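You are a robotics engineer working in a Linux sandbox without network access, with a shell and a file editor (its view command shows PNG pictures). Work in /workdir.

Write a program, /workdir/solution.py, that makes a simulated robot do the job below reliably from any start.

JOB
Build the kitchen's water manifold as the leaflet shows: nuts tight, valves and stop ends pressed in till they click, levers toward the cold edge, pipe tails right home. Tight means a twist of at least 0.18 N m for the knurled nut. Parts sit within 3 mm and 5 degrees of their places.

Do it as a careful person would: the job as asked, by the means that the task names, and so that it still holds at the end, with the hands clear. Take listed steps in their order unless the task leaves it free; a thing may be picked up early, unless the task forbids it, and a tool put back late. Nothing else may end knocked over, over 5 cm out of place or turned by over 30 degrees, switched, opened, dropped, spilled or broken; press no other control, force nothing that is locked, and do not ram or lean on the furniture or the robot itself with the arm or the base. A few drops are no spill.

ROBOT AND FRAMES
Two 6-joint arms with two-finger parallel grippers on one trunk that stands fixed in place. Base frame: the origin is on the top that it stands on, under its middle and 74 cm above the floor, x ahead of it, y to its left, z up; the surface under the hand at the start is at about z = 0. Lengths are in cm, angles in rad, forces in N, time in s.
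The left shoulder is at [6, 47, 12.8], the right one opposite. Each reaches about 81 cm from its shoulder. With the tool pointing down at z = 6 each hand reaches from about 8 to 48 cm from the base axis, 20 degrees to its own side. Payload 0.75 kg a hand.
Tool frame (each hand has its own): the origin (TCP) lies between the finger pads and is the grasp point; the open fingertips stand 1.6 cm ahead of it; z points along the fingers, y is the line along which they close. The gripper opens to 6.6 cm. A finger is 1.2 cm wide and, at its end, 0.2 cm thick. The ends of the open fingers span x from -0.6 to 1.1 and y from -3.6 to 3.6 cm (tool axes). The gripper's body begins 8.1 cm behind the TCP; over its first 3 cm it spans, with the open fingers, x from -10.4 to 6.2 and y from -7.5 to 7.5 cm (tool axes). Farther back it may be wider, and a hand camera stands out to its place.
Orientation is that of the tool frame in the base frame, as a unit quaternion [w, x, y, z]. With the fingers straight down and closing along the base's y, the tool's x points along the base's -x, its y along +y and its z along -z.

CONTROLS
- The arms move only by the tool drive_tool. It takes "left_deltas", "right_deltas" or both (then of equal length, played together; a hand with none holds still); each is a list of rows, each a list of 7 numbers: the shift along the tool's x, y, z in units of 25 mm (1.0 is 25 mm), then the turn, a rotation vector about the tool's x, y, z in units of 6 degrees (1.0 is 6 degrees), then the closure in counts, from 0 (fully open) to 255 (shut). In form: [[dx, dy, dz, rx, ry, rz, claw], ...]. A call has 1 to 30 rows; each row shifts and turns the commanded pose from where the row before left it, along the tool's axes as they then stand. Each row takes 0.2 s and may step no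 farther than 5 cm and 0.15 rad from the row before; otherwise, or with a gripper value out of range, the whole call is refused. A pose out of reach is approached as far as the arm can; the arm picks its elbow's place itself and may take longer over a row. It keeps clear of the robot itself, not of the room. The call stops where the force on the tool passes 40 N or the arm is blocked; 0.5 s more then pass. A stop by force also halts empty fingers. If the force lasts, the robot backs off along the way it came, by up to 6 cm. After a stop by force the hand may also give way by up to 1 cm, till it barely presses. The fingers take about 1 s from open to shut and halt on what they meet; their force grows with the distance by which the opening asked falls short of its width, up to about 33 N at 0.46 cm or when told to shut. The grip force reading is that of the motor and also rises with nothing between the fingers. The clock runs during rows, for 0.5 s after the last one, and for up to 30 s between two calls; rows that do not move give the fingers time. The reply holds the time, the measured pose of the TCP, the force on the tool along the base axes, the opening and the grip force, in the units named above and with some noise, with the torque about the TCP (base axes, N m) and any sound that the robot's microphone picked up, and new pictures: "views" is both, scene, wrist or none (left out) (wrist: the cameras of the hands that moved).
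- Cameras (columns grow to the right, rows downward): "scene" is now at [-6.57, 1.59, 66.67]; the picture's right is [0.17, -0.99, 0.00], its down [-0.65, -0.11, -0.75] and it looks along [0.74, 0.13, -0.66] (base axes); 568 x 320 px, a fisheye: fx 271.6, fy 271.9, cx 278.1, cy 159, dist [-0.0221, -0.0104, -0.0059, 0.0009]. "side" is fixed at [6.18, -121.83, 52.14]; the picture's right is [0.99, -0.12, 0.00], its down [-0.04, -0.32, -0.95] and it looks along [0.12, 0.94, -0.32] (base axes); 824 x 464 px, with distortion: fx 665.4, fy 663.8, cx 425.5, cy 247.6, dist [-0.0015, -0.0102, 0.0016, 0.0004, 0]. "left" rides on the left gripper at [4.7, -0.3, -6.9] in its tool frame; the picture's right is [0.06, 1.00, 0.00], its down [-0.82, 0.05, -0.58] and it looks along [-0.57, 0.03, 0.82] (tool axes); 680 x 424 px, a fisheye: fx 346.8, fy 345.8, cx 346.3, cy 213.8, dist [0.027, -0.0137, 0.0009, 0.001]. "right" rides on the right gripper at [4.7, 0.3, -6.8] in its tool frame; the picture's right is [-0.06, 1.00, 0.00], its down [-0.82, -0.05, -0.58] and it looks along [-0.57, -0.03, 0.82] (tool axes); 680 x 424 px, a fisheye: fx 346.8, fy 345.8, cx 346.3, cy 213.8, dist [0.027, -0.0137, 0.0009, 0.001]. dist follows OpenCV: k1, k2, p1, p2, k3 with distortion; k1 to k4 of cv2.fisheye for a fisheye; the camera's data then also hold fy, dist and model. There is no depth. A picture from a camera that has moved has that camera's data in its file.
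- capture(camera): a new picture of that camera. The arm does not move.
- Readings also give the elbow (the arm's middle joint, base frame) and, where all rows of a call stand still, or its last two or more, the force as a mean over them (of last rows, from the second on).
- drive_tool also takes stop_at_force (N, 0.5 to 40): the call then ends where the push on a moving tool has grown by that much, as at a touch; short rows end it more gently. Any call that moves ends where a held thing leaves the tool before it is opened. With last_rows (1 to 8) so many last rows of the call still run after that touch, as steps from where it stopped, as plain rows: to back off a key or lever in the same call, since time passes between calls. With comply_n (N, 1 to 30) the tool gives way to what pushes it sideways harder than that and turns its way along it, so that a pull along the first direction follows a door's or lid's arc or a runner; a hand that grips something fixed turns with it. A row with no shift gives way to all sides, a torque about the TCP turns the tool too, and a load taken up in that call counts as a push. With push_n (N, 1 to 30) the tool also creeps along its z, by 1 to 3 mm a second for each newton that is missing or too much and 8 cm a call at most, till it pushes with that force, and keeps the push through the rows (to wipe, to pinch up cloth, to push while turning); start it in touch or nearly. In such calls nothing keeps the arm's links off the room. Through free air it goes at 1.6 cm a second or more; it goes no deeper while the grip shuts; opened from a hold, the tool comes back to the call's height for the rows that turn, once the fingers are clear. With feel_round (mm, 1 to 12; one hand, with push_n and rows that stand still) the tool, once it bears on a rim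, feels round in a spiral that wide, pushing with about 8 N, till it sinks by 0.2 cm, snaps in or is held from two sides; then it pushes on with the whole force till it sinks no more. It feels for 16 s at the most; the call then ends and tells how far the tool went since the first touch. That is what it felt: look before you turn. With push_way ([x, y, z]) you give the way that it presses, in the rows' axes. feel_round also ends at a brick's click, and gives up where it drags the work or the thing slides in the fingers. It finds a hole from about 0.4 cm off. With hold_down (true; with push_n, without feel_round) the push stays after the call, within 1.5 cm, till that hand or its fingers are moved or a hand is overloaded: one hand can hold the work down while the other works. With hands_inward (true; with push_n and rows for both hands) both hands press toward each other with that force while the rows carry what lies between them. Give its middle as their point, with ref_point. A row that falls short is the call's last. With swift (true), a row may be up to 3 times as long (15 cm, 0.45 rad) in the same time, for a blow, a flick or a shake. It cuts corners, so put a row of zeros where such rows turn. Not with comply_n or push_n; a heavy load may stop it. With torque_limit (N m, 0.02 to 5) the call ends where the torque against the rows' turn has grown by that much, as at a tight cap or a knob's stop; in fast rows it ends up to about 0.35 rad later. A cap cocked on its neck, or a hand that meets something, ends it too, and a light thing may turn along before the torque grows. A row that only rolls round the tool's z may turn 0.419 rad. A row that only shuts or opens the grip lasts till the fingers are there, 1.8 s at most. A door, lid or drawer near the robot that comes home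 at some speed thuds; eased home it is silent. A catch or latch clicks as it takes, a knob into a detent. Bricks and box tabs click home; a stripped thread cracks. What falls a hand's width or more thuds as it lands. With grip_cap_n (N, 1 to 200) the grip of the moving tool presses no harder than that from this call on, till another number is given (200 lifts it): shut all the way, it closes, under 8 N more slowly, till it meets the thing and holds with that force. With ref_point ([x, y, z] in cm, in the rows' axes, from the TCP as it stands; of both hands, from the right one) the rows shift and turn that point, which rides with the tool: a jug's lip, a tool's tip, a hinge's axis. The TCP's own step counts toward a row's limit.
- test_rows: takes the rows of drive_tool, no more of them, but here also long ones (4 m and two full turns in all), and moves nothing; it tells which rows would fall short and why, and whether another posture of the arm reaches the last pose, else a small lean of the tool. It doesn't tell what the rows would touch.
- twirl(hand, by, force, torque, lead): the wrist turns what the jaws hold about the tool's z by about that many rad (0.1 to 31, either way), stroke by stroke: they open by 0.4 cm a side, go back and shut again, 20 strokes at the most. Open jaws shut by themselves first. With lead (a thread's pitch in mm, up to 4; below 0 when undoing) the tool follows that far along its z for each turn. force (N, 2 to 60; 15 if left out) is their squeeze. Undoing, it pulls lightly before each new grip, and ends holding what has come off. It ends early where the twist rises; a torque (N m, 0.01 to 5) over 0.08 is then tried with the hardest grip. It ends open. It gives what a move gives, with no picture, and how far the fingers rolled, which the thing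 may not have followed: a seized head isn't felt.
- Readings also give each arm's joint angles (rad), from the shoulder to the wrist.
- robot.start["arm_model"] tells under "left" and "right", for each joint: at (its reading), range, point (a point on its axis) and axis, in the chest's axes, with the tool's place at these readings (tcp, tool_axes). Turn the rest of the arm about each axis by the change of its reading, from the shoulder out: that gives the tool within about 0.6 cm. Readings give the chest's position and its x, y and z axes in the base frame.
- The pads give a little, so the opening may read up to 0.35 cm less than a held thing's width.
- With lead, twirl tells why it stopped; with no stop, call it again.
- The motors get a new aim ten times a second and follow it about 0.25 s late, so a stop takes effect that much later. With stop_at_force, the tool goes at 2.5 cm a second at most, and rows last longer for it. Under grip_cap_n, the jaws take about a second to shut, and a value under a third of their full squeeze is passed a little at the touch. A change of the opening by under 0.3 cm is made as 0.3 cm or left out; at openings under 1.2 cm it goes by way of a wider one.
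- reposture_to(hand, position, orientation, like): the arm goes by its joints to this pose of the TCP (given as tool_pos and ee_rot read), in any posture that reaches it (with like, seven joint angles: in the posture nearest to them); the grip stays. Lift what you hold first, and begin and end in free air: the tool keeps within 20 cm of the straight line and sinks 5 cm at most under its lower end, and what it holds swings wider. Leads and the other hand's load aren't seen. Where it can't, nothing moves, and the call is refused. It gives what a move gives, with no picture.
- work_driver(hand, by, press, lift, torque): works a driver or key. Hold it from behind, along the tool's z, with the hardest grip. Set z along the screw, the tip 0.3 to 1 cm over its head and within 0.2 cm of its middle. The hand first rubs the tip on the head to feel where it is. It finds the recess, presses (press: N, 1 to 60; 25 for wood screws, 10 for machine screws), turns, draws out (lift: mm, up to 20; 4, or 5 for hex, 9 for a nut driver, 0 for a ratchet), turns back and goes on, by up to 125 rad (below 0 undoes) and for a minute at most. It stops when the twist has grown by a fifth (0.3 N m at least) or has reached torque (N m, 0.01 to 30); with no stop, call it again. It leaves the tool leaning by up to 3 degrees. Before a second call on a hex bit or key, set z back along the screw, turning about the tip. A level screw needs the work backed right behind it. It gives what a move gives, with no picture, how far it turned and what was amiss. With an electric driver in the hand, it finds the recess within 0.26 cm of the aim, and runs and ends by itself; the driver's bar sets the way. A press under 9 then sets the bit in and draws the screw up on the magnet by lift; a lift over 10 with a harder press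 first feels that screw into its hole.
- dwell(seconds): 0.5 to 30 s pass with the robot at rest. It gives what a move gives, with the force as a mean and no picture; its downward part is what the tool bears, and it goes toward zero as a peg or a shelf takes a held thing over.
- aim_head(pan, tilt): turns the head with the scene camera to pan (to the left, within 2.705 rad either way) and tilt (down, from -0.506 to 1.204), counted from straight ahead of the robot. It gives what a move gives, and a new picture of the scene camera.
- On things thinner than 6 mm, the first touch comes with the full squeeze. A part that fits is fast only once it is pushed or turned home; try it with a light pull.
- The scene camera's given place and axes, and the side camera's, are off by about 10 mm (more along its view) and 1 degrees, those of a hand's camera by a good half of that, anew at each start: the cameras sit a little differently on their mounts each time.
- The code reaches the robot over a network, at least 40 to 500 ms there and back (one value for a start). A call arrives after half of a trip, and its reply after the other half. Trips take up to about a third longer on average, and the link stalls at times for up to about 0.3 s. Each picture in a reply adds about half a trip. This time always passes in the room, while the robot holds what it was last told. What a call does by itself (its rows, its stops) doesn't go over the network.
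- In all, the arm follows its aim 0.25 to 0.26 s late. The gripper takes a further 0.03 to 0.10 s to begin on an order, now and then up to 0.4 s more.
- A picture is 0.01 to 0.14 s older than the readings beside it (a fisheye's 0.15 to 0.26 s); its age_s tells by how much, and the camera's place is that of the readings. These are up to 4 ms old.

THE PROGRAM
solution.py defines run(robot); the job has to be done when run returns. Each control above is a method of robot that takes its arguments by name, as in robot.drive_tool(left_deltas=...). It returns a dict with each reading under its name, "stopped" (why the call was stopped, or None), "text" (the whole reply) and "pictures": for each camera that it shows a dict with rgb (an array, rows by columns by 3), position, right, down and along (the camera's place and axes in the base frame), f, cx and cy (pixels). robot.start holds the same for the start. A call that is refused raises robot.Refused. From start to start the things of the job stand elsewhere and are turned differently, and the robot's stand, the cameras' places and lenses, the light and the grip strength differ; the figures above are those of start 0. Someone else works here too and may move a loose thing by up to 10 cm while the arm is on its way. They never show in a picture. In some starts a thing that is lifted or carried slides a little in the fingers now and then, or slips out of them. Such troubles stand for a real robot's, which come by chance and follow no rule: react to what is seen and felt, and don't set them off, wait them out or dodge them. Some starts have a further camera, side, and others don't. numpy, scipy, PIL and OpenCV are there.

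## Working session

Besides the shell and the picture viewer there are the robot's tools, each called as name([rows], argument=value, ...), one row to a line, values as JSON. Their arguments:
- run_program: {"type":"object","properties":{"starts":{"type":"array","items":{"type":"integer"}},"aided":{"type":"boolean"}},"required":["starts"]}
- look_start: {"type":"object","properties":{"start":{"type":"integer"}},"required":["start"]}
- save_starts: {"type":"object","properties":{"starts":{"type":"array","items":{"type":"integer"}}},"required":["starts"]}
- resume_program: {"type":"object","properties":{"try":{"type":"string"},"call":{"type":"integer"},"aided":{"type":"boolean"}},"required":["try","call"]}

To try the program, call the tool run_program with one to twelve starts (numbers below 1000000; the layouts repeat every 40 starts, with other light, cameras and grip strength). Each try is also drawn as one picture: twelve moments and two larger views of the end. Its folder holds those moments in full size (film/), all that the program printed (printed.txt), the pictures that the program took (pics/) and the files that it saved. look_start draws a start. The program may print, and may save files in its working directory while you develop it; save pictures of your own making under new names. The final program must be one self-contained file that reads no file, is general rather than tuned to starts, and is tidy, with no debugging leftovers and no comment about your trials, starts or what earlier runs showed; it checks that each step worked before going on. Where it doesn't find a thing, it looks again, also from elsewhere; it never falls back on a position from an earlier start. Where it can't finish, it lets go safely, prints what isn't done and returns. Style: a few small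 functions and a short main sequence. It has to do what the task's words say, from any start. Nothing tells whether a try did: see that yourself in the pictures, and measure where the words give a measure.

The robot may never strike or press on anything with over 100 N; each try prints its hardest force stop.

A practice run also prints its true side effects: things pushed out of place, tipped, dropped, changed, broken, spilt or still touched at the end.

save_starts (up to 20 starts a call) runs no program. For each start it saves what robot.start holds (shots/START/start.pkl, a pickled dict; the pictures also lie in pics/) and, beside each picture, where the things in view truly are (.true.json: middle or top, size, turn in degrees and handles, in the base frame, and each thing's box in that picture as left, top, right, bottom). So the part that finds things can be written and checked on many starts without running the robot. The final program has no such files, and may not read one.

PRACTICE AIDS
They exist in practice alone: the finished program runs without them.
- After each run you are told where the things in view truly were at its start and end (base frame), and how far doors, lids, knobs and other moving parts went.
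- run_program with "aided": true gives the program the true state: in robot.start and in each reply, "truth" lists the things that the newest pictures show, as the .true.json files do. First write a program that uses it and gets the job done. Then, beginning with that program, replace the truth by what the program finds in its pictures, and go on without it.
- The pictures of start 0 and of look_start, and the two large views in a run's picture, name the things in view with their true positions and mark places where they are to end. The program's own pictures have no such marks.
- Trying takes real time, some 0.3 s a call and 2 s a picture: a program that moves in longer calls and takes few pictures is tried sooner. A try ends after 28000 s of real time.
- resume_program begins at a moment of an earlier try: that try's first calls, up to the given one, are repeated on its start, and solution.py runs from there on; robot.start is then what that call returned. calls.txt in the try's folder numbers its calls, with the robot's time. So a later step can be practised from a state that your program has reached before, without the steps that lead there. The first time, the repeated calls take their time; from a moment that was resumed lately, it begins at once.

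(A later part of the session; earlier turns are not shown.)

run_program(starts=[6,0,29,17])

```text
start 6: the program ran to its end; ended at 3446 s after 1484 calls; force stops 1, the hardest at 40 N; side effects: none; picture: runs/024_start6/film.png
truly, at the start (base frame, cm): manifold wall plate middle [28.6, 7.0, 2.7], turned 7.0 degrees; hot manifold middle [32.5, 35.1, 3.4], turned -90.0 degrees; cold manifold middle [25.7, 35.1, 3.4], turned -90.0 degrees; pipe tail middle [31.5, -32.9, 4.3], turned 180.0 degrees; pipe tail middle [31.5, -38.3, 4.3], turned 180.0 degrees; pipe tail middle [37.9, -16.7, 4.3], turned 180.0 degrees; pipe tail middle [37.9, -22.1, 4.3], turned 180.0 degrees; pipe tail middle [37.9, -27.5, 4.3], turned 180.0 degrees; pipe tail middle [37.9, -32.9, 4.3], turned 180.0 degrees; bridge clamp middle [39.5, 41.1, 1.5], turned -90.0 degrees; bridge clamp middle [47.2, 49.4, 0.7], turned 113.0 degrees; red stem valve middle [24.5, -16.7, 4.2], turned -90.0 degrees; red stem valve middle [24.5, -22.1, 4.2], turned -90.0 degrees; red stem valve middle [24.5, -27.5, 4.2], turned -90.0 degrees; stop end middle [25.1, -32.9, 2.7], turned 180.0 degrees; blue stem valve middle [21.9, -45.4, 1.1], turned -94.0 degrees
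truly, at the end (base frame, cm): manifold wall plate middle [28.6, 7.0, 2.7], turned 7.0 degrees; hot manifold middle [26.5, 10.7, 3.6], turned 7.0 degrees; cold manifold middle [27.5, 2.8, 3.6], turned 7.0 degrees; pipe tail middle [25.7, 10.5, 11.8], turned 40.0 degrees; pipe tail middle [27.1, 2.6, 11.9], turned -114.0 degrees; pipe tail middle [21.0, 10.0, 11.8], turned -168.0 degrees; pipe tail middle [30.5, 11.1, 11.8], turned -125.0 degrees; pipe tail middle [24.2, 7.0, 3.3], turned -3.0 degrees; pipe tail middle [31.5, 3.3, 11.8], turned -141.0 degrees; bridge clamp middle [18.0, 5.6, 3.8], turned -80.0 degrees; bridge clamp middle [39.4, 8.3, 3.8], turned 92.0 degrees; red stem valve middle [30.6, 10.6, 7.3], turned 12.0 degrees; red stem valve middle [25.8, 10.0, 7.3], turned 7.0 degrees; red stem valve middle [21.1, 9.5, 7.3], turned 7.0 degrees; stop end middle [35.3, 11.8, 5.8], turned 156.0 degrees; blue stem valve middle [22.1, 1.5, 7.3], turned 6.0 degrees
Trying again: the fingers missed the nut
Trying again: the red valve is not home
Trying again: the blue valve has slid in the fingers
Trying again: the pipe has slid in the fingers
Trying again: the right arm stopped in row 6 (right hand): the force on the tool passed its limit at 40 N (the readings are from after the stop); the commanded pose is now the measured one
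Trying again: the pipe has slid in the fingers
Trying again: the pipe is not home
Trying again: the pipe has slid in the fingers
Trying again: the pipe has slid in the fingers
Trying again: the pipe is not where it was
Trying again: no pipe is to be had
Trying again: no pipe is to be had
Trying again: no pipe is to be had
Trying again: no pipe is to be had
Trying again: no pipe is to be had
Trying again: no pipe is to be had
Trying again: no pipe is to be had
Trying again: no pipe is to be had
Not fitted: pipe
calls 1484 cpu 350

start 0: the program ran to its end; ended at 1647 s after 630 calls; force stops 2, the hardest at 52 N; side effects: wm clamp0 is still touched; wm nut0 is still touched; picture: runs/024_start0/film.png
truly, at the start (base frame, cm): manifold wall plate middle [31.2, 7.5, 2.7], turned -86.0 degrees; hot manifold middle [27.5, 40.2, 3.4], turned -90.0 degrees; cold manifold middle [20.2, 38.4, 3.4], turned 79.0 degrees; pipe tail middle [26.5, -27.9, 4.3], turned -180.0 degrees; pipe tail middle [26.5, -33.3, 4.3], turned -180.0 degrees; pipe tail middle [32.9, -11.7, 4.3], turned -180.0 degrees; pipe tail middle [32.9, -17.1, 4.3], turned -180.0 degrees; pipe tail middle [32.9, -22.5, 4.3], turned -180.0 degrees; pipe tail middle [32.9, -27.9, 4.3], turned -180.0 degrees; bridge clamp middle [39.1, 46.0, 1.1], turned -179.0 degrees; bridge clamp middle [39.5, 54.9, 1.1], turned -96.0 degrees; red stem valve middle [19.5, -11.7, 4.2], turned -90.0 degrees; red stem valve middle [19.5, -17.1, 4.2], turned -90.0 degrees; red stem valve middle [19.5, -22.5, 4.2], turned -90.0 degrees; stop end middle [20.1, -27.9, 2.7], turned -180.0 degrees; blue stem valve middle [19.9, -38.4, 1.1], turned 49.0 degrees
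truly, at the end (base frame, cm): manifold wall plate middle [21.9, 6.0, 3.0], turned -118.0 degrees; hot manifold middle [26.2, 5.6, 4.0], turned -118.0 degrees; cold manifold middle [19.2, 9.4, 3.7], turned -118.0 degrees; pipe tail middle [26.0, -28.9, 4.3], turned -180.0 degrees; pipe tail middle [26.0, -34.3, 4.3], turned -180.0 degrees; pipe tail middle [32.4, -12.6, 4.3], turned -180.0 degrees; pipe tail middle [32.4, -18.0, 4.3], turned -180.0 degrees; pipe tail middle [32.4, -23.4, 4.3], turned -180.0 degrees; pipe tail middle [32.4, -28.8, 4.3], turned -180.0 degrees; bridge clamp middle [16.9, -3.5, 4.1], turned 160.0 degrees; bridge clamp middle [26.9, 15.6, 4.1], turned 152.0 degrees; red stem valve middle [19.0, -12.6, 4.2], turned -90.0 degrees; red stem valve middle [19.0, -18.0, 4.2], turned -90.0 degrees; red stem valve middle [19.0, -23.4, 4.2], turned -90.0 degrees; stop end middle [19.6, -28.8, 2.7], turned -180.0 degrees; blue stem valve middle [19.7, -39.3, 1.1], turned 46.0 degrees
Trying again: the clamp has slid in the fingers
Trying again: the left arm stopped in row 14 (left hand): the arm was blocked; the commanded pose is now the measured one
Trying again: the nut slipped out of the fingers
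Trying again: the nut slipped out of the fingers
Trying again: the nut slipped out of the fingers
Trying again: the nut is not where it was
Trying again: the plate is not where it was
Trying again: the right arm stopped in row 5 (right hand): the arm was blocked; the commanded pose is now the measured one
Trying again: the right arm stopped in row 5 (right hand): the arm was blocked; the commanded pose is now the measured one
Trying again: the right arm stopped in row 6 (right hand): the force on the tool passed its limit at 49 N (the readings are from after the stop); the commanded pose is now the measured one
Not fitted: nut, red valve, red valve, red valve, blue valve, blue valve, blue valve, stop end, stop end, pipe, pipe, pipe, pipe, pipe, pipe
calls 630 cpu 204

start 29: the program ran to its end; ended at 1540 s after 572 calls; force stops 0; side effects: none; picture: runs/024_start29/film.png
truly, at the start (base frame, cm): manifold wall plate middle [33.0, -1.8, 2.7], turned -80.0 degrees; hot manifold middle [32.3, 31.8, 3.4], turned -91.0 degrees; cold manifold middle [23.0, 42.4, 3.2], turned -69.0 degrees; pipe tail middle [31.5, -37.9, 4.3], turned -180.0 degrees; pipe tail middle [31.5, -43.3, 4.3], turned -180.0 degrees; pipe tail middle [37.9, -21.7, 4.3], turned -180.0 degrees; pipe tail middle [37.9, -27.1, 4.3], turned -180.0 degrees; pipe tail middle [37.9, -32.5, 4.3], turned -180.0 degrees; pipe tail middle [37.9, -37.9, 4.3], turned -180.0 degrees; bridge clamp middle [38.3, 41.4, 1.1], turned 100.0 degrees; bridge clamp middle [50.1, 41.4, 0.7], turned -82.0 degrees; red stem valve middle [24.5, -21.7, 4.2], turned -90.0 degrees; red stem valve middle [24.5, -27.1, 4.2], turned -90.0 degrees; red stem valve middle [24.5, -32.5, 4.2],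 turned -90.0 degrees; stop end middle [25.1, -37.9, 2.7], turned -180.0 degrees; blue stem valve middle [27.5, -51.2, 1.1], turned -67.0 degrees
truly, at the end (base frame, cm): manifold wall plate middle [33.2, -0.4, 2.7], turned -80.0 degrees; hot manifold middle [36.8, 1.9, 3.6], turned -80.0 degrees; cold manifold middle [29.0, 0.5, 3.6], turned -80.0 degrees; pipe tail middle [31.5, -37.9, 4.3], turned -180.0 degrees; pipe tail middle [31.5, -43.3, 4.3], turned -180.0 degrees; pipe tail middle [37.9, -21.7, 4.3], turned -180.0 degrees; pipe tail middle [37.9, -27.1, 4.3], turned -180.0 degrees; pipe tail middle [37.9, -32.5, 4.3], turned -180.0 degrees; pipe tail middle [37.9, -37.9, 4.3], turned -180.0 degrees; bridge clamp middle [31.3, 10.2, 3.8], turned -164.0 degrees; bridge clamp middle [35.0, -10.9, 3.8], turned 10.0 degrees; red stem valve middle [24.5, -21.7, 4.2], turned -90.0 degrees; red stem valve middle [24.5, -27.1, 4.2], turned -90.0 degrees; red stem valve middle [24.5, -32.5, 4.2], turned -90.0 degrees; stop end middle [25.1, -37.9, 2.7], turned -180.0 degrees; blue stem valve middle [27.5, -51.2, 1.1], turned -67.0 degrees
Trying again: no clamp is to be had
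Trying again: no clamp is to be had
Trying again: the nut slipped out of the fingers
Trying again: the nut slipped out of the fingers
Trying again: the plate is not where it was
Trying again: the nut slipped out of the fingers
Trying again: the plate is not where it was
Trying again: the left arm stopped in row 6 (left hand): the arm was blocked; the commanded pose is now the measured one
Trying again: the plate is not where it was
Trying again: the nut slipped out of the fingers
Trying again: the plate is not where it was
Not fitted: nut, nut, red valve, red valve, red valve, blue valve, blue valve, blue valve, stop end, stop end, pipe, pipe, pipe, pipe, pipe, pipe
calls 572 cpu 247

start 17: the program ran to its end; ended at 316 s after 128 calls; force stops 10, the hardest at 40 N; side effects: wm hot is still touched; picture: runs/024_start17/film.png
truly, at the start (base frame, cm): manifold wall plate middle [31.0, -5.5, 2.7], turned -84.0 degrees; hot manifold middle [32.5, 25.1, 3.4], turned -90.0 degrees; cold manifold middle [25.7, 25.1, 3.4], turned -90.0 degrees; pipe tail middle [31.5, -42.9, 4.3], turned 180.0 degrees; pipe tail middle [31.5, -48.3, 4.3], turned 180.0 degrees; pipe tail middle [37.9, -26.7, 4.3], turned 180.0 degrees; pipe tail middle [37.9, -32.1, 4.3], turned 180.0 degrees; pipe tail middle [37.9, -37.5, 4.3], turned 180.0 degrees; pipe tail middle [37.9, -42.9, 4.3], turned 180.0 degrees; bridge clamp middle [42.2, 27.7, 1.5], turned -20.0 degrees; bridge clamp middle [48.3, 37.1, 1.1], turned -161.0 degrees; red stem valve middle [24.5, -26.7, 4.2], turned -90.0 degrees; red stem valve middle [24.5, -32.1, 4.2], turned -90.0 degrees; red stem valve middle [24.5, -37.5, 4.2], turned -90.0 degrees; stop end middle [25.1, -42.9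, 2.7], turned 180.0 degrees; blue stem valve middle [20.6, -52.1, 1.3], turned -10.0 degrees
truly, at the end (base frame, cm): manifold wall plate middle [31.0, -5.5, 2.7], turned -84.0 degrees; hot manifold middle [32.6, 0.4, 5.5], turned -85.0 degrees; cold manifold middle [25.7, 25.1, 3.4], turned -90.0 degrees; pipe tail middle [31.5, -42.9, 4.3], turned 180.0 degrees; pipe tail middle [31.5, -48.3, 4.3], turned 180.0 degrees; pipe tail middle [37.9, -26.7, 4.3], turned 180.0 degrees; pipe tail middle [37.9, -32.1, 4.3], turned 180.0 degrees; pipe tail middle [37.9, -37.5, 4.3], turned 180.0 degrees; pipe tail middle [37.9, -42.9, 4.3], turned 180.0 degrees; bridge clamp middle [42.2, 27.7, 1.5], turned -20.0 degrees; bridge clamp middle [48.3, 37.1, 1.1], turned -161.0 degrees; red stem valve middle [24.5, -26.7, 4.2], turned -90.0 degrees; red stem valve middle [24.5, -32.1, 4.2], turned -90.0 degrees; red stem valve middle [24.5, -37.5, 4.2], turned -90.0 degrees; stop end middle [25.1, -42.9, 2.7], turned 180.0 degrees; blue stem valve middle [20.6, -52.1, 1.3], turned -10.0 degrees
Trying again: the left arm stopped in row 2 (left hand): the force on the tool passed its limit at 40 N (the readings are from after the stop); the commanded pose is now the measured one
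Trying again: the left arm stopped in row 3 (left hand): the force on the tool passed its limit at 40 N (the readings are from after the stop); the commanded pose is now the measured one
Trying again: the left arm stopped in row 3 (left hand): the force on the tool passed its limit at 40 N (the readings are from after the stop); the commanded pose is now the measured one
Trying again: the left arm stopped in row 4 (left hand): the force on the tool passed its limit at 40 N (the readings are from after the stop); the commanded pose is now the measured one
Trying again: the left arm stopped in row 3 (left hand): the force on the tool passed its limit at 40 N (the readings are from after the stop); the commanded pose is now the measured one
Trying again: the hot manifold has slid in the fingers
Trying again: the left arm stopped in row 1 (left hand): the force on the tool passed its limit at 40 N (the readings are from after the stop); the commanded pose is now the measured one
Trying again: the left arm stopped in row 3 (left hand): the force on the tool passed its limit at 40 N (the readings are from after the stop); the commanded pose is now the measured one
Trying again: the left arm stopped in row 3 (left hand): the force on the tool passed its limit at 40 N (the readings are from after the stop); the commanded pose is now the measured one
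Not fitted: hot manifold, cold manifold, clamp, clamp, nut, nut, red valve, red valve, red valve, blue valve, blue valve, blue valve, stop end, stop end, pipe, pipe, pipe, pipe, pipe, pipe
calls 128 cpu 58
```

```bash
cd /workdir; cat > dev/n.sh <<'E'
#!/bin/bash
# n.sh RUN FIRST LAST [exclude-regex]
awk -v a=$2 -v b=$3 '$1>=a && $1<=b' /workdir/runs/$1/notes.txt | grep -v -E "cand|settle|travel| cal |${4:-zzzz}" | sed -E 's/ +/ /g; s/\[ /[/g' | cut -c1-${W:-150}
E
chmod +x dev/n.sh; grep -E "RESULT|MISHAP|plan|checkpoint|SURV" runs/024_start6/notes.txt | sed -E 's/ +/ /g; s/\[ /[/g' | cut -c1-110 | head -90; ls -l --time-style=full-iso runs/024*/cal.pkl runs/024*/log.pkl | awk '{print $7,$9}'
```

```text
60 SURVEY missing {}
60 checkpoint 0 t=219 cpu=48
60 plan hot manifold 0.06 left lean 0.0 [28.46 11.15 1.4 ] False
90 RESULT hot manifold 0 4.0 0.86 202 [-0.18 -0.28 0.05 0.04 -0.02 -0.08]
90 checkpoint 1 t=297 cpu=50
90 plan cold manifold 0.06 left lean 0.36 [29.67 3.17 1.42] False
117 RESULT cold manifold 0 -4.0 0.76 203 [-0.29 -0.05 0.1 0.02 -0.02 -0.04]
117 checkpoint 2 t=353 cpu=55
117 plan clamp 0.11 left lean 0.61 [39.7 8.7 3.14] False
146 RESULT clamp 10.8 0 0.84 44 [-0. 0.13 0.34 0.11 -0. 0.1 ]
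146 checkpoint 3 t=410 cpu=57
146 plan clamp 0.14 left lean 0.32 [18.35 5.48 3.09] False
184 RESULT clamp -10.8 0 0.87 47 [0.01 0.11 -0.25 -0.01 0.01 0.14]
184 checkpoint 4 t=481 cpu=60
184 plan nut 0.02 left lean 0.45 [39.61 8.75 4.65] False
238 RESULT nut 10.8 0 0.62 55 [-0.06 0.07 -1.96 0.02 0.01 0.31]
238 checkpoint 5 t=588 cpu=62
238 plan nut 0.03 left lean 0.53 [18.33 5.46 4.4 ] False
249 MISHAP the fingers missed the nut
249 checkpoint 5 t=612 cpu=63
286 SURVEY missing {}
286 checkpoint 5 t=698 cpu=87
286 plan nut 0.03 left lean 0.53 [18.33 5.46 4.4 ] False
357 RESULT nut -10.8 0 0.71 51 [0.11 0.04 3.43 0.02 0.01 0.1 ]
357 checkpoint 6 t=943 cpu=90
357 plan red valve 1.93 right lean 24.42 [30.73 11.46 4.37] False
391 MISHAP the red valve is not home
391 checkpoint 6 t=1010 cpu=92
428 SURVEY missing {}
428 checkpoint 6 t=1098 cpu=115
428 plan red valve 0.1 left lean 0.66 [30.98 11.35 4.61] False
451 RESULT red valve 2.4 4.0 0.9 75 [0.19 0.45 -1.39 -0.04 0.02 0.08]
451 checkpoint 7 t=1154 cpu=116
451 plan red valve 1.21 right lean 16.67 [26.05 10.73 4.38] False
483 RESULT red valve -2.4 4.0 0.86 85 [0.74 -0.88 -0.81 -0.11 -0.13 0.17]
483 checkpoint 8 t=1215 cpu=118
483 plan red valve 0.79 right lean 8.6 [21.47 10.1 4.24] False
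529 RESULT red valve -7.2 4.0 0.89 41 [0.08 0.01 -1.37 -0.07 -0.19 0.23]
529 checkpoint 9 t=1293 cpu=121
529 plan blue valve 0.44 right lean 8.32 [32. 3.75 4.31] False
565 RESULT blue valve 2.4 -4.0 0.77 76 [1.05 -0.71 0.66 -0. 0.01 0.22]
565 checkpoint 10 t=1362 cpu=125
565 plan blue valve 0.14 right lean 0.99 [27.17 2.83 4.16] False
575 MISHAP the blue valve has slid in the fingers
575 checkpoint 10 t=1387 cpu=126
579 plan blue valve 0.31 right lean 5.92 [27.17 2.83 4.16] False
605 RESULT blue valve -2.4 -4.0 0.83 77 [-0.46 0.05 0.05 0.07 -0.06 0.19]
605 checkpoint 11 t=1435 cpu=128
605 plan blue valve 2.87 right lean 42.62 [32. 0. 22.] True
631 plan blue valve 0.06 left lean 1.15 [22.41 2.3 4.17] False
657 RESULT blue valve -7.2 -4.0 0.84 69 [0.31 0.38 1.31 -0.1 -0.03 0.34]
657 checkpoint 12 t=1542 cpu=133
657 plan stop end 0.97 right lean 8.73 [36.72 4.26 4.27] False
696 RESULT stop end 7.2 -4.0 0.82 40 [-0.08 0.21 1.9 -0.04 0.02 -0.1 ]
696 checkpoint 13 t=1617 cpu=138
696 plan stop end 4.38 right lean 0.0 [25.85 -16.45 1.2 ] False
724 plan stop end 2.38 left lean 23.5 [35.52 12.16 4.39] False
759 RESULT stop end 7.2 4.0 0.84 40 [-0.53 -0.06 -2.31 -0.02 -0.04 -0.23]
759 checkpoint 14 t=1753 cpu=145
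759 plan pipe 2.26 right lean 24.64 [30.89 11.48 7.99] False
772 MISHAP the pipe has slid in the fingers
772 checkpoint 14 t=1790 cpu=156
776 plan pipe 1.78 right lean 35.07 [30.89 11.48 7.99] False
848 MISHAP the right arm stopped in row 6 (right hand): the force on the tool passed its limit at 40 N (the re
848 checkpoint 14 t=1917 cpu=165
853 plan pipe 1.62 right lean 31.74 [30.87 11.35 7.91] False
855 MISHAP the pipe has slid in the fingers
855 checkpoint 14 t=1927 cpu=171
859 plan pipe 3.59 right lean 28.54 [25.87 -21.98 0.83] False
882 plan pipe 0.26 right lean 0.78 [27.31 2.72 7.78] False
915 MISHAP the pipe is not home
915 checkpoint 14 t=2038 cpu=179
955 SURVEY missing {}
955 checkpoint 14 t=2150 cpu=192
955 plan pipe 2.41 right lean 24.99 [30.72 11.45 7.94] False
990 RESULT pipe 2.4 4.0 0.7 64 [0.23 -0.19 -1.22 -0.01 -0.02 0.24]
990 checkpoint 15 t=2228 cpu=201
990 plan pipe 1.58 right lean 16.64 [26.13 10.71 7.93] False
1028 RESULT pipe -2.4 4.0 0.36 53 [0.13 -0.04 -15.22 -0.07 -0.2 0.14]
1028 checkpoint 16 t=2299 cpu=205
1028 plan pipe 1.06 right lean 17.02 [21.31 10.03 7.92] False
1067 RESULT pipe -7.2 4.0 0.8 61 [0.12 -0.23 -0.2 0.08 0.2 0.39]
1067 checkpoint 17 t=2374 cpu=210
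1067 plan pipe 0.63 right lean 9.07 [32.08 3.54 7.81] False
1109 RESULT pipe 2.4 -4.0 0.68 58 [0.19 -0.37 -0.15 0.06 0.11 0.43]
1109 checkpoint 18 t=2450 cpu=215
1109 plan pipe 0.27 right lean 0.45 [27.19 2.91 7.85] False
1122 MISHAP the pipe has slid in the fingers
1122 checkpoint 18 t=2484 cpu=225
1126 plan pipe 1.03 right lean 24.82 [27.1 2.93 7.77] False
19:16:01.420659565 runs/024_start0/cal.pkl
19:33:33.443417041 runs/024_start0/log.pkl
19:15:58.842320331 runs/024_start17/cal.pkl
19:18:42.511379463 runs/024_start17/log.pkl
19:16:00.935533578 runs/024_start29/cal.pkl
19:31:46.391412526 runs/024_start29/log.pkl
19:16:04.712686419 runs/024_start6/cal.pkl
19:54:44.807470665 runs/024_start6/log.pkl
```

```bash
cd /workdir; W=110 dev/n.sh 024_start6 238 249; W=110 dev/n.sh 024_start6 357 391;  W=110 dev/n.sh 024_start6 428 529 "checkp|plan"
```

```text
238 locate plate 0.4 209 [0.08 0.06 0.19 -0.07 0.06 0.02]
238 RESULT nut 10.8 0 0.62 55 [-0.06 0.07 -1.96 0.02 0.01 0.31]
238 checkpoint 5 t=588 cpu=62
238 plan nut 0.03 left lean 0.53 [18.33 5.46 4.4 ] False
241 spot nut 0.68 52 [0.57 0.5 3.81 -0.05 0.16 0.06]
248 gripped 0.0 [0.01 -0.22 -0.17 -0.02 0.09 0.06] [-0.01 -0.22 -0.19 0.03 0.15 0.15]
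249 MISHAP the fingers missed the nut
249 checkpoint 5 t=612 cpu=63
357 locate plate 0.7 235 [0.01 0.09 -0.31 -0.05 -0.01 0.13]
357 RESULT nut -10.8 0 0.71 51 [0.11 0.04 3.43 0.02 0.01 0.1 ]
357 checkpoint 6 t=943 cpu=90
357 plan red valve 1.93 right lean 24.42 [30.73 11.46 4.37] False
363 spot red valve 0.9 100 [-0.92 -0.15 -2.41 0.04 -0.03 0.11]
368 gripped 2.46 [0.03 0.1 0.03 -0.06 0.02 0.08] [0.01 -0.12 0.17 -0.05 0.02 0.17]
371 held 0.72 196 [-0.22 0.21 0.61 -0.01 0. 0.04]
371 locate plate 0.5 194 [-0.04 -0.07 1.3 0.46 -0.19 0.13]
373 held 0.78 204 [-0.41 0.03 -1.72 -0. -0.02 0.01]
373 locate plate 0.43 285 [0. -0.04 -0.33 -0.16 -0. 0.11]
378 lower 0.0 [-0. -0.17 0.29 -0.01 0.08 1.36] [8.2 18.2 2.4] 
379 lower 0.0 [0.38 -0.39 0.26 0.02 0.14 0.85] [8.3 20.3 3.9] 
380 lower 0.0 [0.63 -0.4 0.28 0.01 0.2 0.72] [6.6 13.9 5.4] 
381 lower 0.0 [0.63 -0.4 0.29 0.02 0.21 0.65] [-1.1 -2.1 1. ] 
382 lower 4.0 [0.52 -0.45 0.27 0.02 0.19 0.61] [-0.1 0.1 4.9] 
383 lower 8.0 [0.52 -0.45 0.27 0. 0.15 0.6 ] [4.1 11.3 9.3] 
384 lower 12.0 [0.2 -0.08 0.33 -0.13 0. 0.32] [-1.4 -2.2 8.6] 
385 lower 12.0 [0.3 -0.03 0.35 -0.15 -0.01 0.28] [4.7 11.6 19.5] 
386 lower 12.0 [0.38 -0.15 0.31 -0.14 -0.02 0.25] [4.3 11.3 19.4] 
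387 lower 16.0 [0.38 -0.15 0.31 -0.13 -0.03 0.25] [1.4 5.3 17.9] 
388 lower 20.0 [0.42 -0.23 0.23 -0.13 -0.04 0.24] [2.7 5.9 20.7] 
389 lower 24.0 [0.27 -0.17 0.22 -0.15 -0.08 0.22] [-1.9 -1.2 21. ] 
390 lower 28.0 [0.1 -0.13 0.31 -0.17 -0.12 0.19] [-0.1 0.3 23.2] 
391 lower 32.0 [-0.05 -0.07 0.31 -0.17 -0.22 0.15] [7.4 16.7 32.1] 
391 MISHAP the red valve is not home
391 checkpoint 6 t=1010 cpu=92
428 SURVEY missing {}
431 spot red valve 0.9 75 [0.84 1.21 0.82 -0.16 0.02 0.04]
437 gripped 2.46 [0.08 -0.17 -0.02 -0.04 -0.01 -0.04] [0.02 -0.27 -0.04 -0.01 0.01 0.15]
438 lower 0.0 [-0.33 -0.04 -0.55 -0.1 -0.03 0.22] [4.3 -8.5 4.8] 
439 lower 4.0 [-0.81 -0.14 -0.42 -0.09 -0.07 0.23] [3.1 -7.6 6.4] 
440 lower 8.0 [-0.81 -0.14 -0.42 -0.09 -0.07 0.22] [1.3 -4.1 2.6] 
441 lower 12.0 [-0.86 -0.24 -0.06 -0.08 -0.08 0.22] [3.5 -7. 9.4] 
442 lower 16.0 [-0.89 -0.07 -0. -0.09 -0.08 0.17] [3.1 -6.6 11. ] 
443 lower 20.0 [-0.89 -0.07 -0. -0.09 -0.09 0.14] [0.4 -3.1 10.9] 
444 lower 24.0 [-0.89 -0.08 0. -0.08 -0.09 0.1 ] [0.1 -2.1 13.9] 
445 lower 28.0 [-0.88 -0.08 0.27 -0.09 -0.07 0.05] [1. -4.8 18.5] 
446 lower 32.0 [-0.88 -0.08 0.37 -0.13 -0.07 -0.08] [3.3 -7.5 18.7] 
447 lower 32.0 [-0.43 0.17 0.39 -0.17 0.1 -0.4 ] [1.5 -3. 29.5] heard: snap
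451 locate plate 0.66 625 [0.28 0.05 -0.96 -0.24 0.19 -0.19]
451 RESULT red valve 2.4 4.0 0.9 75 [0.19 0.45 -1.39 -0.04 0.02 0.08]
456 spot red valve 0.87 99 [-0.63 -0.22 -1.86 0.01 -0.05 0.2 ]
460 gripped 2.46 [0.09 0.18 0.24 -0.07 -0.05 0.05] [-0. -0.13 0.25 -0.13 -0.05 0.07]
463 held 0.81 193 [-0.1 0.4 0.1 0.08 -0.02 0.07]
463 locate plate 0.56 365 [0.01 0.04 -0.02 0.17 0.04 0.01]
465 held 0.85 187 [-0.13 -0.02 -0.3 -0.04 0.02 0. ]
465 locate plate 0.56 433 [0.13 0.12 -0.01 -0.05 0.08 -0.13]
469 lower 0.0 [-0.33 -0.06 0.37 -0.1 -0.02 1.72] [2.5 6.4 2.7] 
470 lower 0.0 [-0.18 -0.11 0.38 -0.08 0.02 1.42] [2.7 7.3 4.5] 
471 lower 0.0 [-0.13 -0.21 0.37 -0.04 0.09 1.34] [2.7 6.1 4.8] 
472 lower 4.0 [-0.2 -0.2 -0.05 -0. -0.01 0.64] [6.3 15.7 9.3] 
473 lower 4.0 [0.25 -0.38 0.13 0.01 0.04 0.54] [5.1 12.7 15. ] 
474 lower 8.0 [0.25 -0.38 0.13 0.01 0.03 0.52] [2.2 3.5 13.7] 
475 lower 12.0 [0.26 -0.37 0.03 0.01 0.02 0.53] [4.3 12. 16.6] 
476 lower 12.0 [0.21 -0.27 0.04 0. 0.01 0.5 ] [4.2 11.7 18.2] 
477 lower 16.0 [0.11 -0.32 0.03 0. -0.02 0.44] [1.1 3.8 17. ] 
478 lower 20.0 [0.16 -0.17 0.05 -0.04 -0.05 0.4 ] [2.7 8.6 21.5] 
479 lower 24.0 [-0.2 0.05 -0.02 -0.1 -0.16 0.06] [2.8 9.2 24.9] heard: snap
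483 locate plate 0.56 482 [0.09 0.25 0.07 0.02 -0.03 -0.05]
483 RESULT red valve -2.4 4.0 0.86 85 [0.74 -0.88 -0.81 -0.11 -0.13 0.17]
486 spot red valve 0.89 58 [-0.91 -0.64 -1.29 0.02 -0.07 0.08]
490 gripped 2.51 [-0.2 -0.02 0.32 0.08 -0.02 0.12] [-0.18 -0.02 0.17 0.05 0.01 0.17]
493 held 0.83 153 [0.47 -0.99 0.22 -0.11 0.06 -0.05]
493 locate plate 0.66 359 [0.01 0.1 -0.06 -0.11 0.07 0.15]
495 held 0.84 146 [0.2 0.63 0.1 0.01 -0. -0.05]
495 locate plate 0.59 499 [-0.11 0.06 -0.05 -0. -0.03 -0.06]
499 lower 0.0 [-0.42 0.26 -0.38 -0. -0.17 1.42] [4.7 17.8 5.6] 
500 lower 0.0 [0.33 -0.22 -0.04 0.08 0.02 1.14] [5.6 21.2 4.6] 
501 lower 0.0 [0.51 -0.4 -0.04 0.08 0.04 1.07] [4.6 21.7 7. ] 
502 lower 4.0 [0.37 -0.31 -0.2 0.05 0. 1.06] [3.7 18.1 6.2] 
503 lower 8.0 [0.38 -0.31 -0.3 0.01 -0.02 0.94] [-1.3 -4.4 1.4] 
504 lower 12.0 [0.38 -0.31 -0.3 0. -0.04 0.93] [-1.6 -4.7 3.6] 
507 held 0.87 134 [0.07 1.53 -0.09 0.01 0.02 0.01]
507 locate plate 0.65 481 [-0.04 0.11 0.01 -0.01 0.01 -0.03]
510 lower 0.0 [-0.18 0.36 -0.3 -0.03 -0.05 1.97] [3.7 15.7 3.8] 
511 lower 0.0 [-0.18 0.36 -0.3 -0.02 -0.01 1.8 ] [4.1 17.3 3.6] 
512 lower 0.0 [-0.07 0.39 -0.29 -0. 0.03 1.66] [4.4 16.7 3.7] 
513 lower 0.0 [-0.18 0.35 -0.3 0.02 -0.03 1.27] [1. 2.4 -1.9] 
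514 lower 0.0 [-0.03 0.28 -0.29 0.08 0.03 1.1 ] [5.7 22. 6.7] 
515 lower 0.0 [0.11 0.21 -0.29 0.08 0.03 1.08] [4.7 20.5 7.6] 
516 lower 4.0 [0.26 0.14 -0.28 0.08 0.03 0.98] [5.5 18.9 10.1] 
517 lower 8.0 [0.3 0.03 -0.28 0.09 0.03 0.98] [1.1 3.3 5.7] 
518 lower 12.0 [0.11 0.21 -0.18 0.03 -0.03 0.61] [6. 19.6 11.9] 
519 lower 12.0 [0.29 0.03 -0.17 0.04 -0.02 0.57] [3.7 17.4 15.5] 
520 lower 12.0 [0.29 0.03 -0.17 0.04 -0.02 0.57] [4.2 14.9 14.3] 
521 lower 16.0 [0.3 0.04 -0.28 0.04 -0.03 0.57] [1.8 8.1 14. ] 
522 lower 20.0 [0.3 0.04 -0.28 0.04 -0.03 0.52] [4.6 17.5 18.7] 
523 lower 24.0 [0.08 0.33 -0.28 -0.01 -0.09 0.47] [-3.1 -12.2 11. ] 
524 lower 28.0 [0.04 0.43 -0.28 -0.05 -0.12 0.44] [-2.8 -10.6 15.8] 
525 lower 32.0 [-0.1 0.51 -0.29 -0.05 -0.14 0.11] [5.4 21. 26.6] heard: snap
529 locate plate 0.68 439 [-0.06 -0.09 -0. -0.02 0.07 0.07]
529 RESULT red valve -7.2 4.0 0.89 41 [0.08 0.01 -1.37 -0.07 -0.19 0.23]
```

```bash
cd /workdir; W=110 dev/n.sh 024_start6 759 915 "checkp|plan"
```

```text
759 locate plate 0.71 554 [-0.02 0.1 -0.2 -0.09 0.03 -0.05]
759 RESULT stop end 7.2 4.0 0.84 40 [-0.53 -0.06 -2.31 -0.02 -0.04 -0.23]
764 spot pipe 0.84 40 [-0.48 0.84 -10.71 -0.14 -0.09 0.03]
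769 gripped 1.35 [0.11 0.04 0.05 -0.01 -0.03 0.05] [-0.11 0.4 0.05 0.03 -0.01 0.11]
772 held 0.64 98 [0.35 -10.58 0.53 -0.15 0.06 -0.71]
772 MISHAP the pipe has slid in the fingers
779 held 0.55 98 [0.02 1.12 0.12 0.07 -0.01 0.02]
779 locate plate 0.57 480 [-0. -0.07 0.01 -0.04 -0.07 -0.06]
781 held 0.62 96 [0.01 1.33 -0.01 0.04 0. 0.15]
781 locate plate 0.61 390 [0.05 -0.03 -0.02 0.04 -0.06 -0.02]
784 lower 0.0 [-0.26 -0.03 -0.22 -0.02 -0. 2.75] [0.6 5.9 4.9] 
785 lower 0.0 [0.24 0.66 -0.03 -0.29 0.14 2.7 ] [3.9 14. 12.3] 
786 lower 4.0 [0.12 0.79 -0.21 -0.29 0.14 2.68] [3. 10.4 12. ] 
787 lower 8.0 [0.09 0.81 -0.31 -0.25 0.13 2.67] [1. 2.1 12. ] 
788 lower 12.0 [-0.08 0.47 -0.25 -0.1 0.05 2.65] [-0.6 -1.8 13.9] 
791 held 0.73 97 [0.09 0.01 0.12 0.01 0.02 -0.08]
791 locate plate 0.57 428 [0.11 -0.01 0.07 -0.04 0.01 -0.02]
793 lower 0.0 [-0.09 0.22 -0.08 -0.13 -0.07 2.72] [2.7 7. 4.5] 
794 lower 0.0 [0.14 0.33 -0.2 -0.16 -0.07 2.72] [5.2 14.3 9.2] 
795 lower 4.0 [0.27 0.55 -0.04 -0.18 -0.06 2.72] [4.6 14.9 12.9] 
796 lower 8.0 [0.17 0.46 -0.07 -0.1 -0.08 2.71] [5. 15.4 15.8] 
797 lower 12.0 [-0.21 0.17 -0.17 0.08 -0.16 2.67] [-1.1 -1.5 12. ] 
800 held 0.64 98 [-0.04 0.28 -0.04 -0.02 -0.01 -0.09]
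800 locate plate 0.59 437 [0.01 -0.03 0.01 0.06 0.01 -0.02]
802 lower 0.0 [0.12 -0.09 0.03 -0.11 -0.08 2.81] [3.1 10.7 8.5] 
803 lower 0.0 [0.2 0.51 -0.07 -0.26 -0.02 2.78] [4.6 14.2 12.7] 
804 lower 4.0 [0.24 0.84 0.02 -0.27 0.01 2.79] [1.6 7.2 11.4] 
805 lower 8.0 [0.18 0.69 -0.14 -0.19 0.01 2.81] [-1.1 -2.3 11.2] 
806 lower 12.0 [0.1 0.62 -0.13 -0.16 0.01 2.8 ] [4.9 13.4 18.8] 
809 held 0.63 98 [-0.04 0.1 -0.03 0.02 -0.01 -0. ]
809 locate plate 0.58 428 [0.02 0. 0. -0.06 -0. 0.05]
812 lower 0.0 [-0.12 0.21 0.3 -0.1 -0.22 2.98] [5.7 19.2 3.1] 
813 lower 0.0 [-0.21 0.14 0.32 -0.07 -0.23 2.77] [6.5 18.8 4.2] 
814 lower 0.0 [-0.24 0.3 0.2 -0.1 -0.24 2.78] [6.2 18.2 3.4] 
815 lower 4.0 [-0.33 0.35 -0.14 -0.06 -0.22 2.78] [3.9 11.6 4.5] 
816 lower 8.0 [-0.34 0.35 -0.14 0.01 -0.24 2.75] [4.2 11.1 7. ] 
817 lower 12.0 [-0.35 0.19 -0.16 0.11 -0.31 2.72] [6.2 19. 11.2] 
820 held 0.77 98 [0.19 0.25 0.31 0.13 0.03 0.16]
820 locate plate 0.62 427 [-0.09 -0.07 0.01 0.05 -0.01 0.01]
823 lower 0.0 [-0.28 0.14 -0.01 -0.02 -0.24 2.77] [1.5 7.5 4.2] 
824 lower 0.0 [-0.35 0.22 0.02 -0.06 -0.24 2.7 ] [1.7 7.6 6.1] 
825 lower 4.0 [-0.32 0.67 -0.24 -0.14 -0.22 2.66] [4.4 15.6 12.7] 
826 lower 8.0 [-0.33 0.67 -0.24 -0.12 -0.21 2.66] [2. 6.6 13.3] 
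827 lower 12.0 [-0.33 0.67 -0.24 -0.1 -0.21 2.66] [2.1 5.4 15.1] 
830 held 0.78 99 [-0.02 0.39 -0.04 0.1 -0.02 -0.05]
830 locate plate 0.59 442 [-0. 0.05 -0.06 -0.03 -0. -0.04]
832 lower 0.0 [-0.36 0.46 -0.26 -0.09 0.03 2.75] [6.4 18.9 6.5] 
833 lower 0.0 [-0.33 0.63 -0.2 -0.1 0.04 2.76] [4.4 17.7 7.8] 
834 lower 4.0 [-0.4 0.66 -0.44 -0.07 0.06 2.75] [0.5 1.1 1.7] 
835 lower 8.0 [-0.51 0.41 -0.49 0.05 0.04 2.78] [-2.2 -5.5 -0.1] 
836 lower 12.0 [-1. -0.3 -0.58 0.31 -0.25 2.32] [-2.2 -3.3 1.1] 
837 lower 12.0 [-1.11 -0.51 -0.69 0.36 -0.25 1.99] [1.7 7.3 6. ] 
838 lower 12.0 [-1.23 -0.6 -0.71 0.4 -0.27 1.54] [1.9 8. 5.7] 
839 lower 12.0 [-1.04 -0.47 -0.57 0.39 -0.22 0.84] [2.6 10.1 8.2] 
840 lower 12.0 [-0.75 0.22 -0.82 0.18 -0.13 0.79] [3.2 13.8 16. ] 
841 lower 12.0 [-0.72 0.35 -0.69 0.17 -0.14 0.79] [2.4 6.9 14.1] 
842 lower 16.0 [-0.61 0.45 -0.67 0.17 -0.13 0.79] [3.4 13. 19.7] 
843 lower 20.0 [-0.65 0.27 -0.72 0.2 -0.12 0.78] [3. 11.9 21.6] 
844 lower 24.0 [-0.91 0.23 -0.78 0.22 -0.15 0.77] [-0.7 0.7 19.4] 
845 lower 28.0 [-1.07 -0.17 -1. 0.39 -0.22 0.69] [0.8 2.7 21.7] 
846 lower 32.0 [-1.17 -0.73 -0.95 0.6 -0.31 0.33] [2.9 9. 24.8] 
847 lower 32.0 [-1.46 -1.9 -1.06 0.91 -0.55 -1.08] [1.6 11. 27. ] 
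848 STOP stopped in row 6 (right hand): the force on the tool passed its limit at 40 N (the readings are from 
848 MISHAP the right arm stopped in row 6 (right hand): the force on the tool passed its limit at 40 N (the re
855 held 0.61 128 [-0.28 2.58 -0.7 1.2 -0.05 -1.05]
855 MISHAP the pipe has slid in the fingers
861 held 0.61 138 [0.3 0.4 0.71 0.19 0.04 -0.39]
861 locate rack 0.95 100 [-0.05 0. 0.17 -0.04 0.04 0. ]
863 held 0.6 129 [-0.16 0.01 -0.39 -0.23 -0.02 0.39]
863 locate rack 0.94 138 [-0.07 -0.12 -0.06 0. -0.03 0.03]
865 lower 0.0 [0.1 -0.11 -0.08 -0. 0.1 1.83] [-0.8 1.9 5.3] 
866 lower 0.0 [-0.12 0.34 0.16 -0.21 0.06 1.59] [-1.7 1.7 14.3] 
867 lower 0.0 [-0.05 0.69 0.19 -0.3 0.02 1.57] [-3.7 -1. 17.2] 
868 lower 4.0 [-0.17 1.01 0.03 -0.38 0. 1.58] [-3.4 -4.5 20.7] 
871 held 0.57 129 [-0.03 0.27 0.02 0.02 -0. 0.03]
871 locate rack 0.95 156 [-0.01 -0.04 -0.19 -0.16 -0.06 -0.09]
873 lower 0.0 [0.22 -0.36 0.02 -0.03 -0.08 1.63] [-0.8 2.1 4.6] 
874 lower 0.0 [0.17 -0.39 -0.09 -0. -0.05 1.04] [0.6 1.2 4.8] 
875 lower 0.0 [0.17 -0.45 0.02 -0.02 -0.08 0.42] [-0.3 1.7 4.9] 
876 lower 0.0 [0.18 0.1 -0.14 -0.11 -0.05 -0.13] [-0.6 2.2 9.6] 
877 lower 0.0 [-0.08 0.75 0.01 -0.27 -0.08 -0.16] [-3.4 -0.8 18.5] 
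878 lower 4.0 [-0.03 0.72 0.23 -0.29 -0.08 -0.17] [-3.9 -2.4 19.1] 
886 spot pipe 0.56 45 [-0.04 0.1 -1.28 0.23 0.14 0.01]
890 gripped 1.35 [-0.04 0.17 0. -0.07 0. 0.02] [0. 0.42 0.48 -0.03 -0.03 0.12]
894 held 0.58 108 [-0.09 -1.3 0.05 0.03 0.04 -0.32]
894 locate plate 0.85 389 [0.06 -0.07 -0.2 -0.18 0.18 -0.01]
896 held 0.65 108 [-0.16 0.36 0. 0.03 0.01 -0.01]
896 locate plate 0.8 477 [0.16 0.02 0.14 0.05 -0.02 0.01]
898 lower 0.0 [0.16 -0.37 -0.15 0.07 0.01 2.76] [8.4 20.5 4.5] 
899 lower 0.0 [0.16 -0.37 -0.15 0.1 0.01 2.3 ] [8.5 20.4 4.7] 
900 lower 0.0 [0.23 -0.52 -0.15 0.13 0.05 1.99] [8.5 18.4 5.6] 
901 lower 0.0 [0.23 -0.52 -0.15 0.14 0.02 1.72] [6.8 18.6 6.3] 
902 lower 0.0 [0.23 -0.52 -0.15 0.14 0. 1.38] [7. 18.5 4.4] 
903 lower 0.0 [0.27 -0.41 -0.14 0.12 0.01 0.98] [7.3 18.2 4.1] 
904 lower 0.0 [0.34 -0.55 -0.14 0.12 0.01 0.79] [8.1 17.1 4.4] 
905 lower 0.0 [0.41 -0.7 -0.15 0.12 0. 0.8 ] [7. 16.3 6.3] 
906 lower 4.0 [0.47 -0.85 0.22 0.13 0.01 0.8 ] [1.3 4.4 1. ] 
907 lower 8.0 [0.51 -0.74 0.07 0.11 -0. 0.8 ] [4.6 8.8 6.8] 
908 lower 12.0 [0.55 -0.63 0.07 0.08 -0.04 0.79] [6.3 13.1 12.1] 
909 lower 12.0 [0.55 -0.63 0.07 0.08 -0.04 0.79] [5.8 12.8 12.3] 
910 lower 16.0 [0.51 -0.74 0.07 0.09 -0.03 0.8 ] [1.5 3.1 7.5] 
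911 lower 20.0 [0.44 -0.59 0.07 0.05 -0.06 0.8 ] [-2.7 -7.5 5.9] 
912 lower 24.0 [0.44 -0.59 0.07 0.04 -0.07 0.79] [1.7 4.2 15.6] 
913 lower 28.0 [0.44 -0.59 0.07 0.02 -0.07 0.78] [4.2 11.2 21.7] 
914 lower 32.0 [0.44 -0.59 0.07 0. -0.07 0.66] [4.4 9.4 22.4] 
915 lower 32.0 [0.44 -0.59 0.07 -0. -0.05 0.61] [4.8 12. 23.4] 
915 MISHAP the pipe is not home
```

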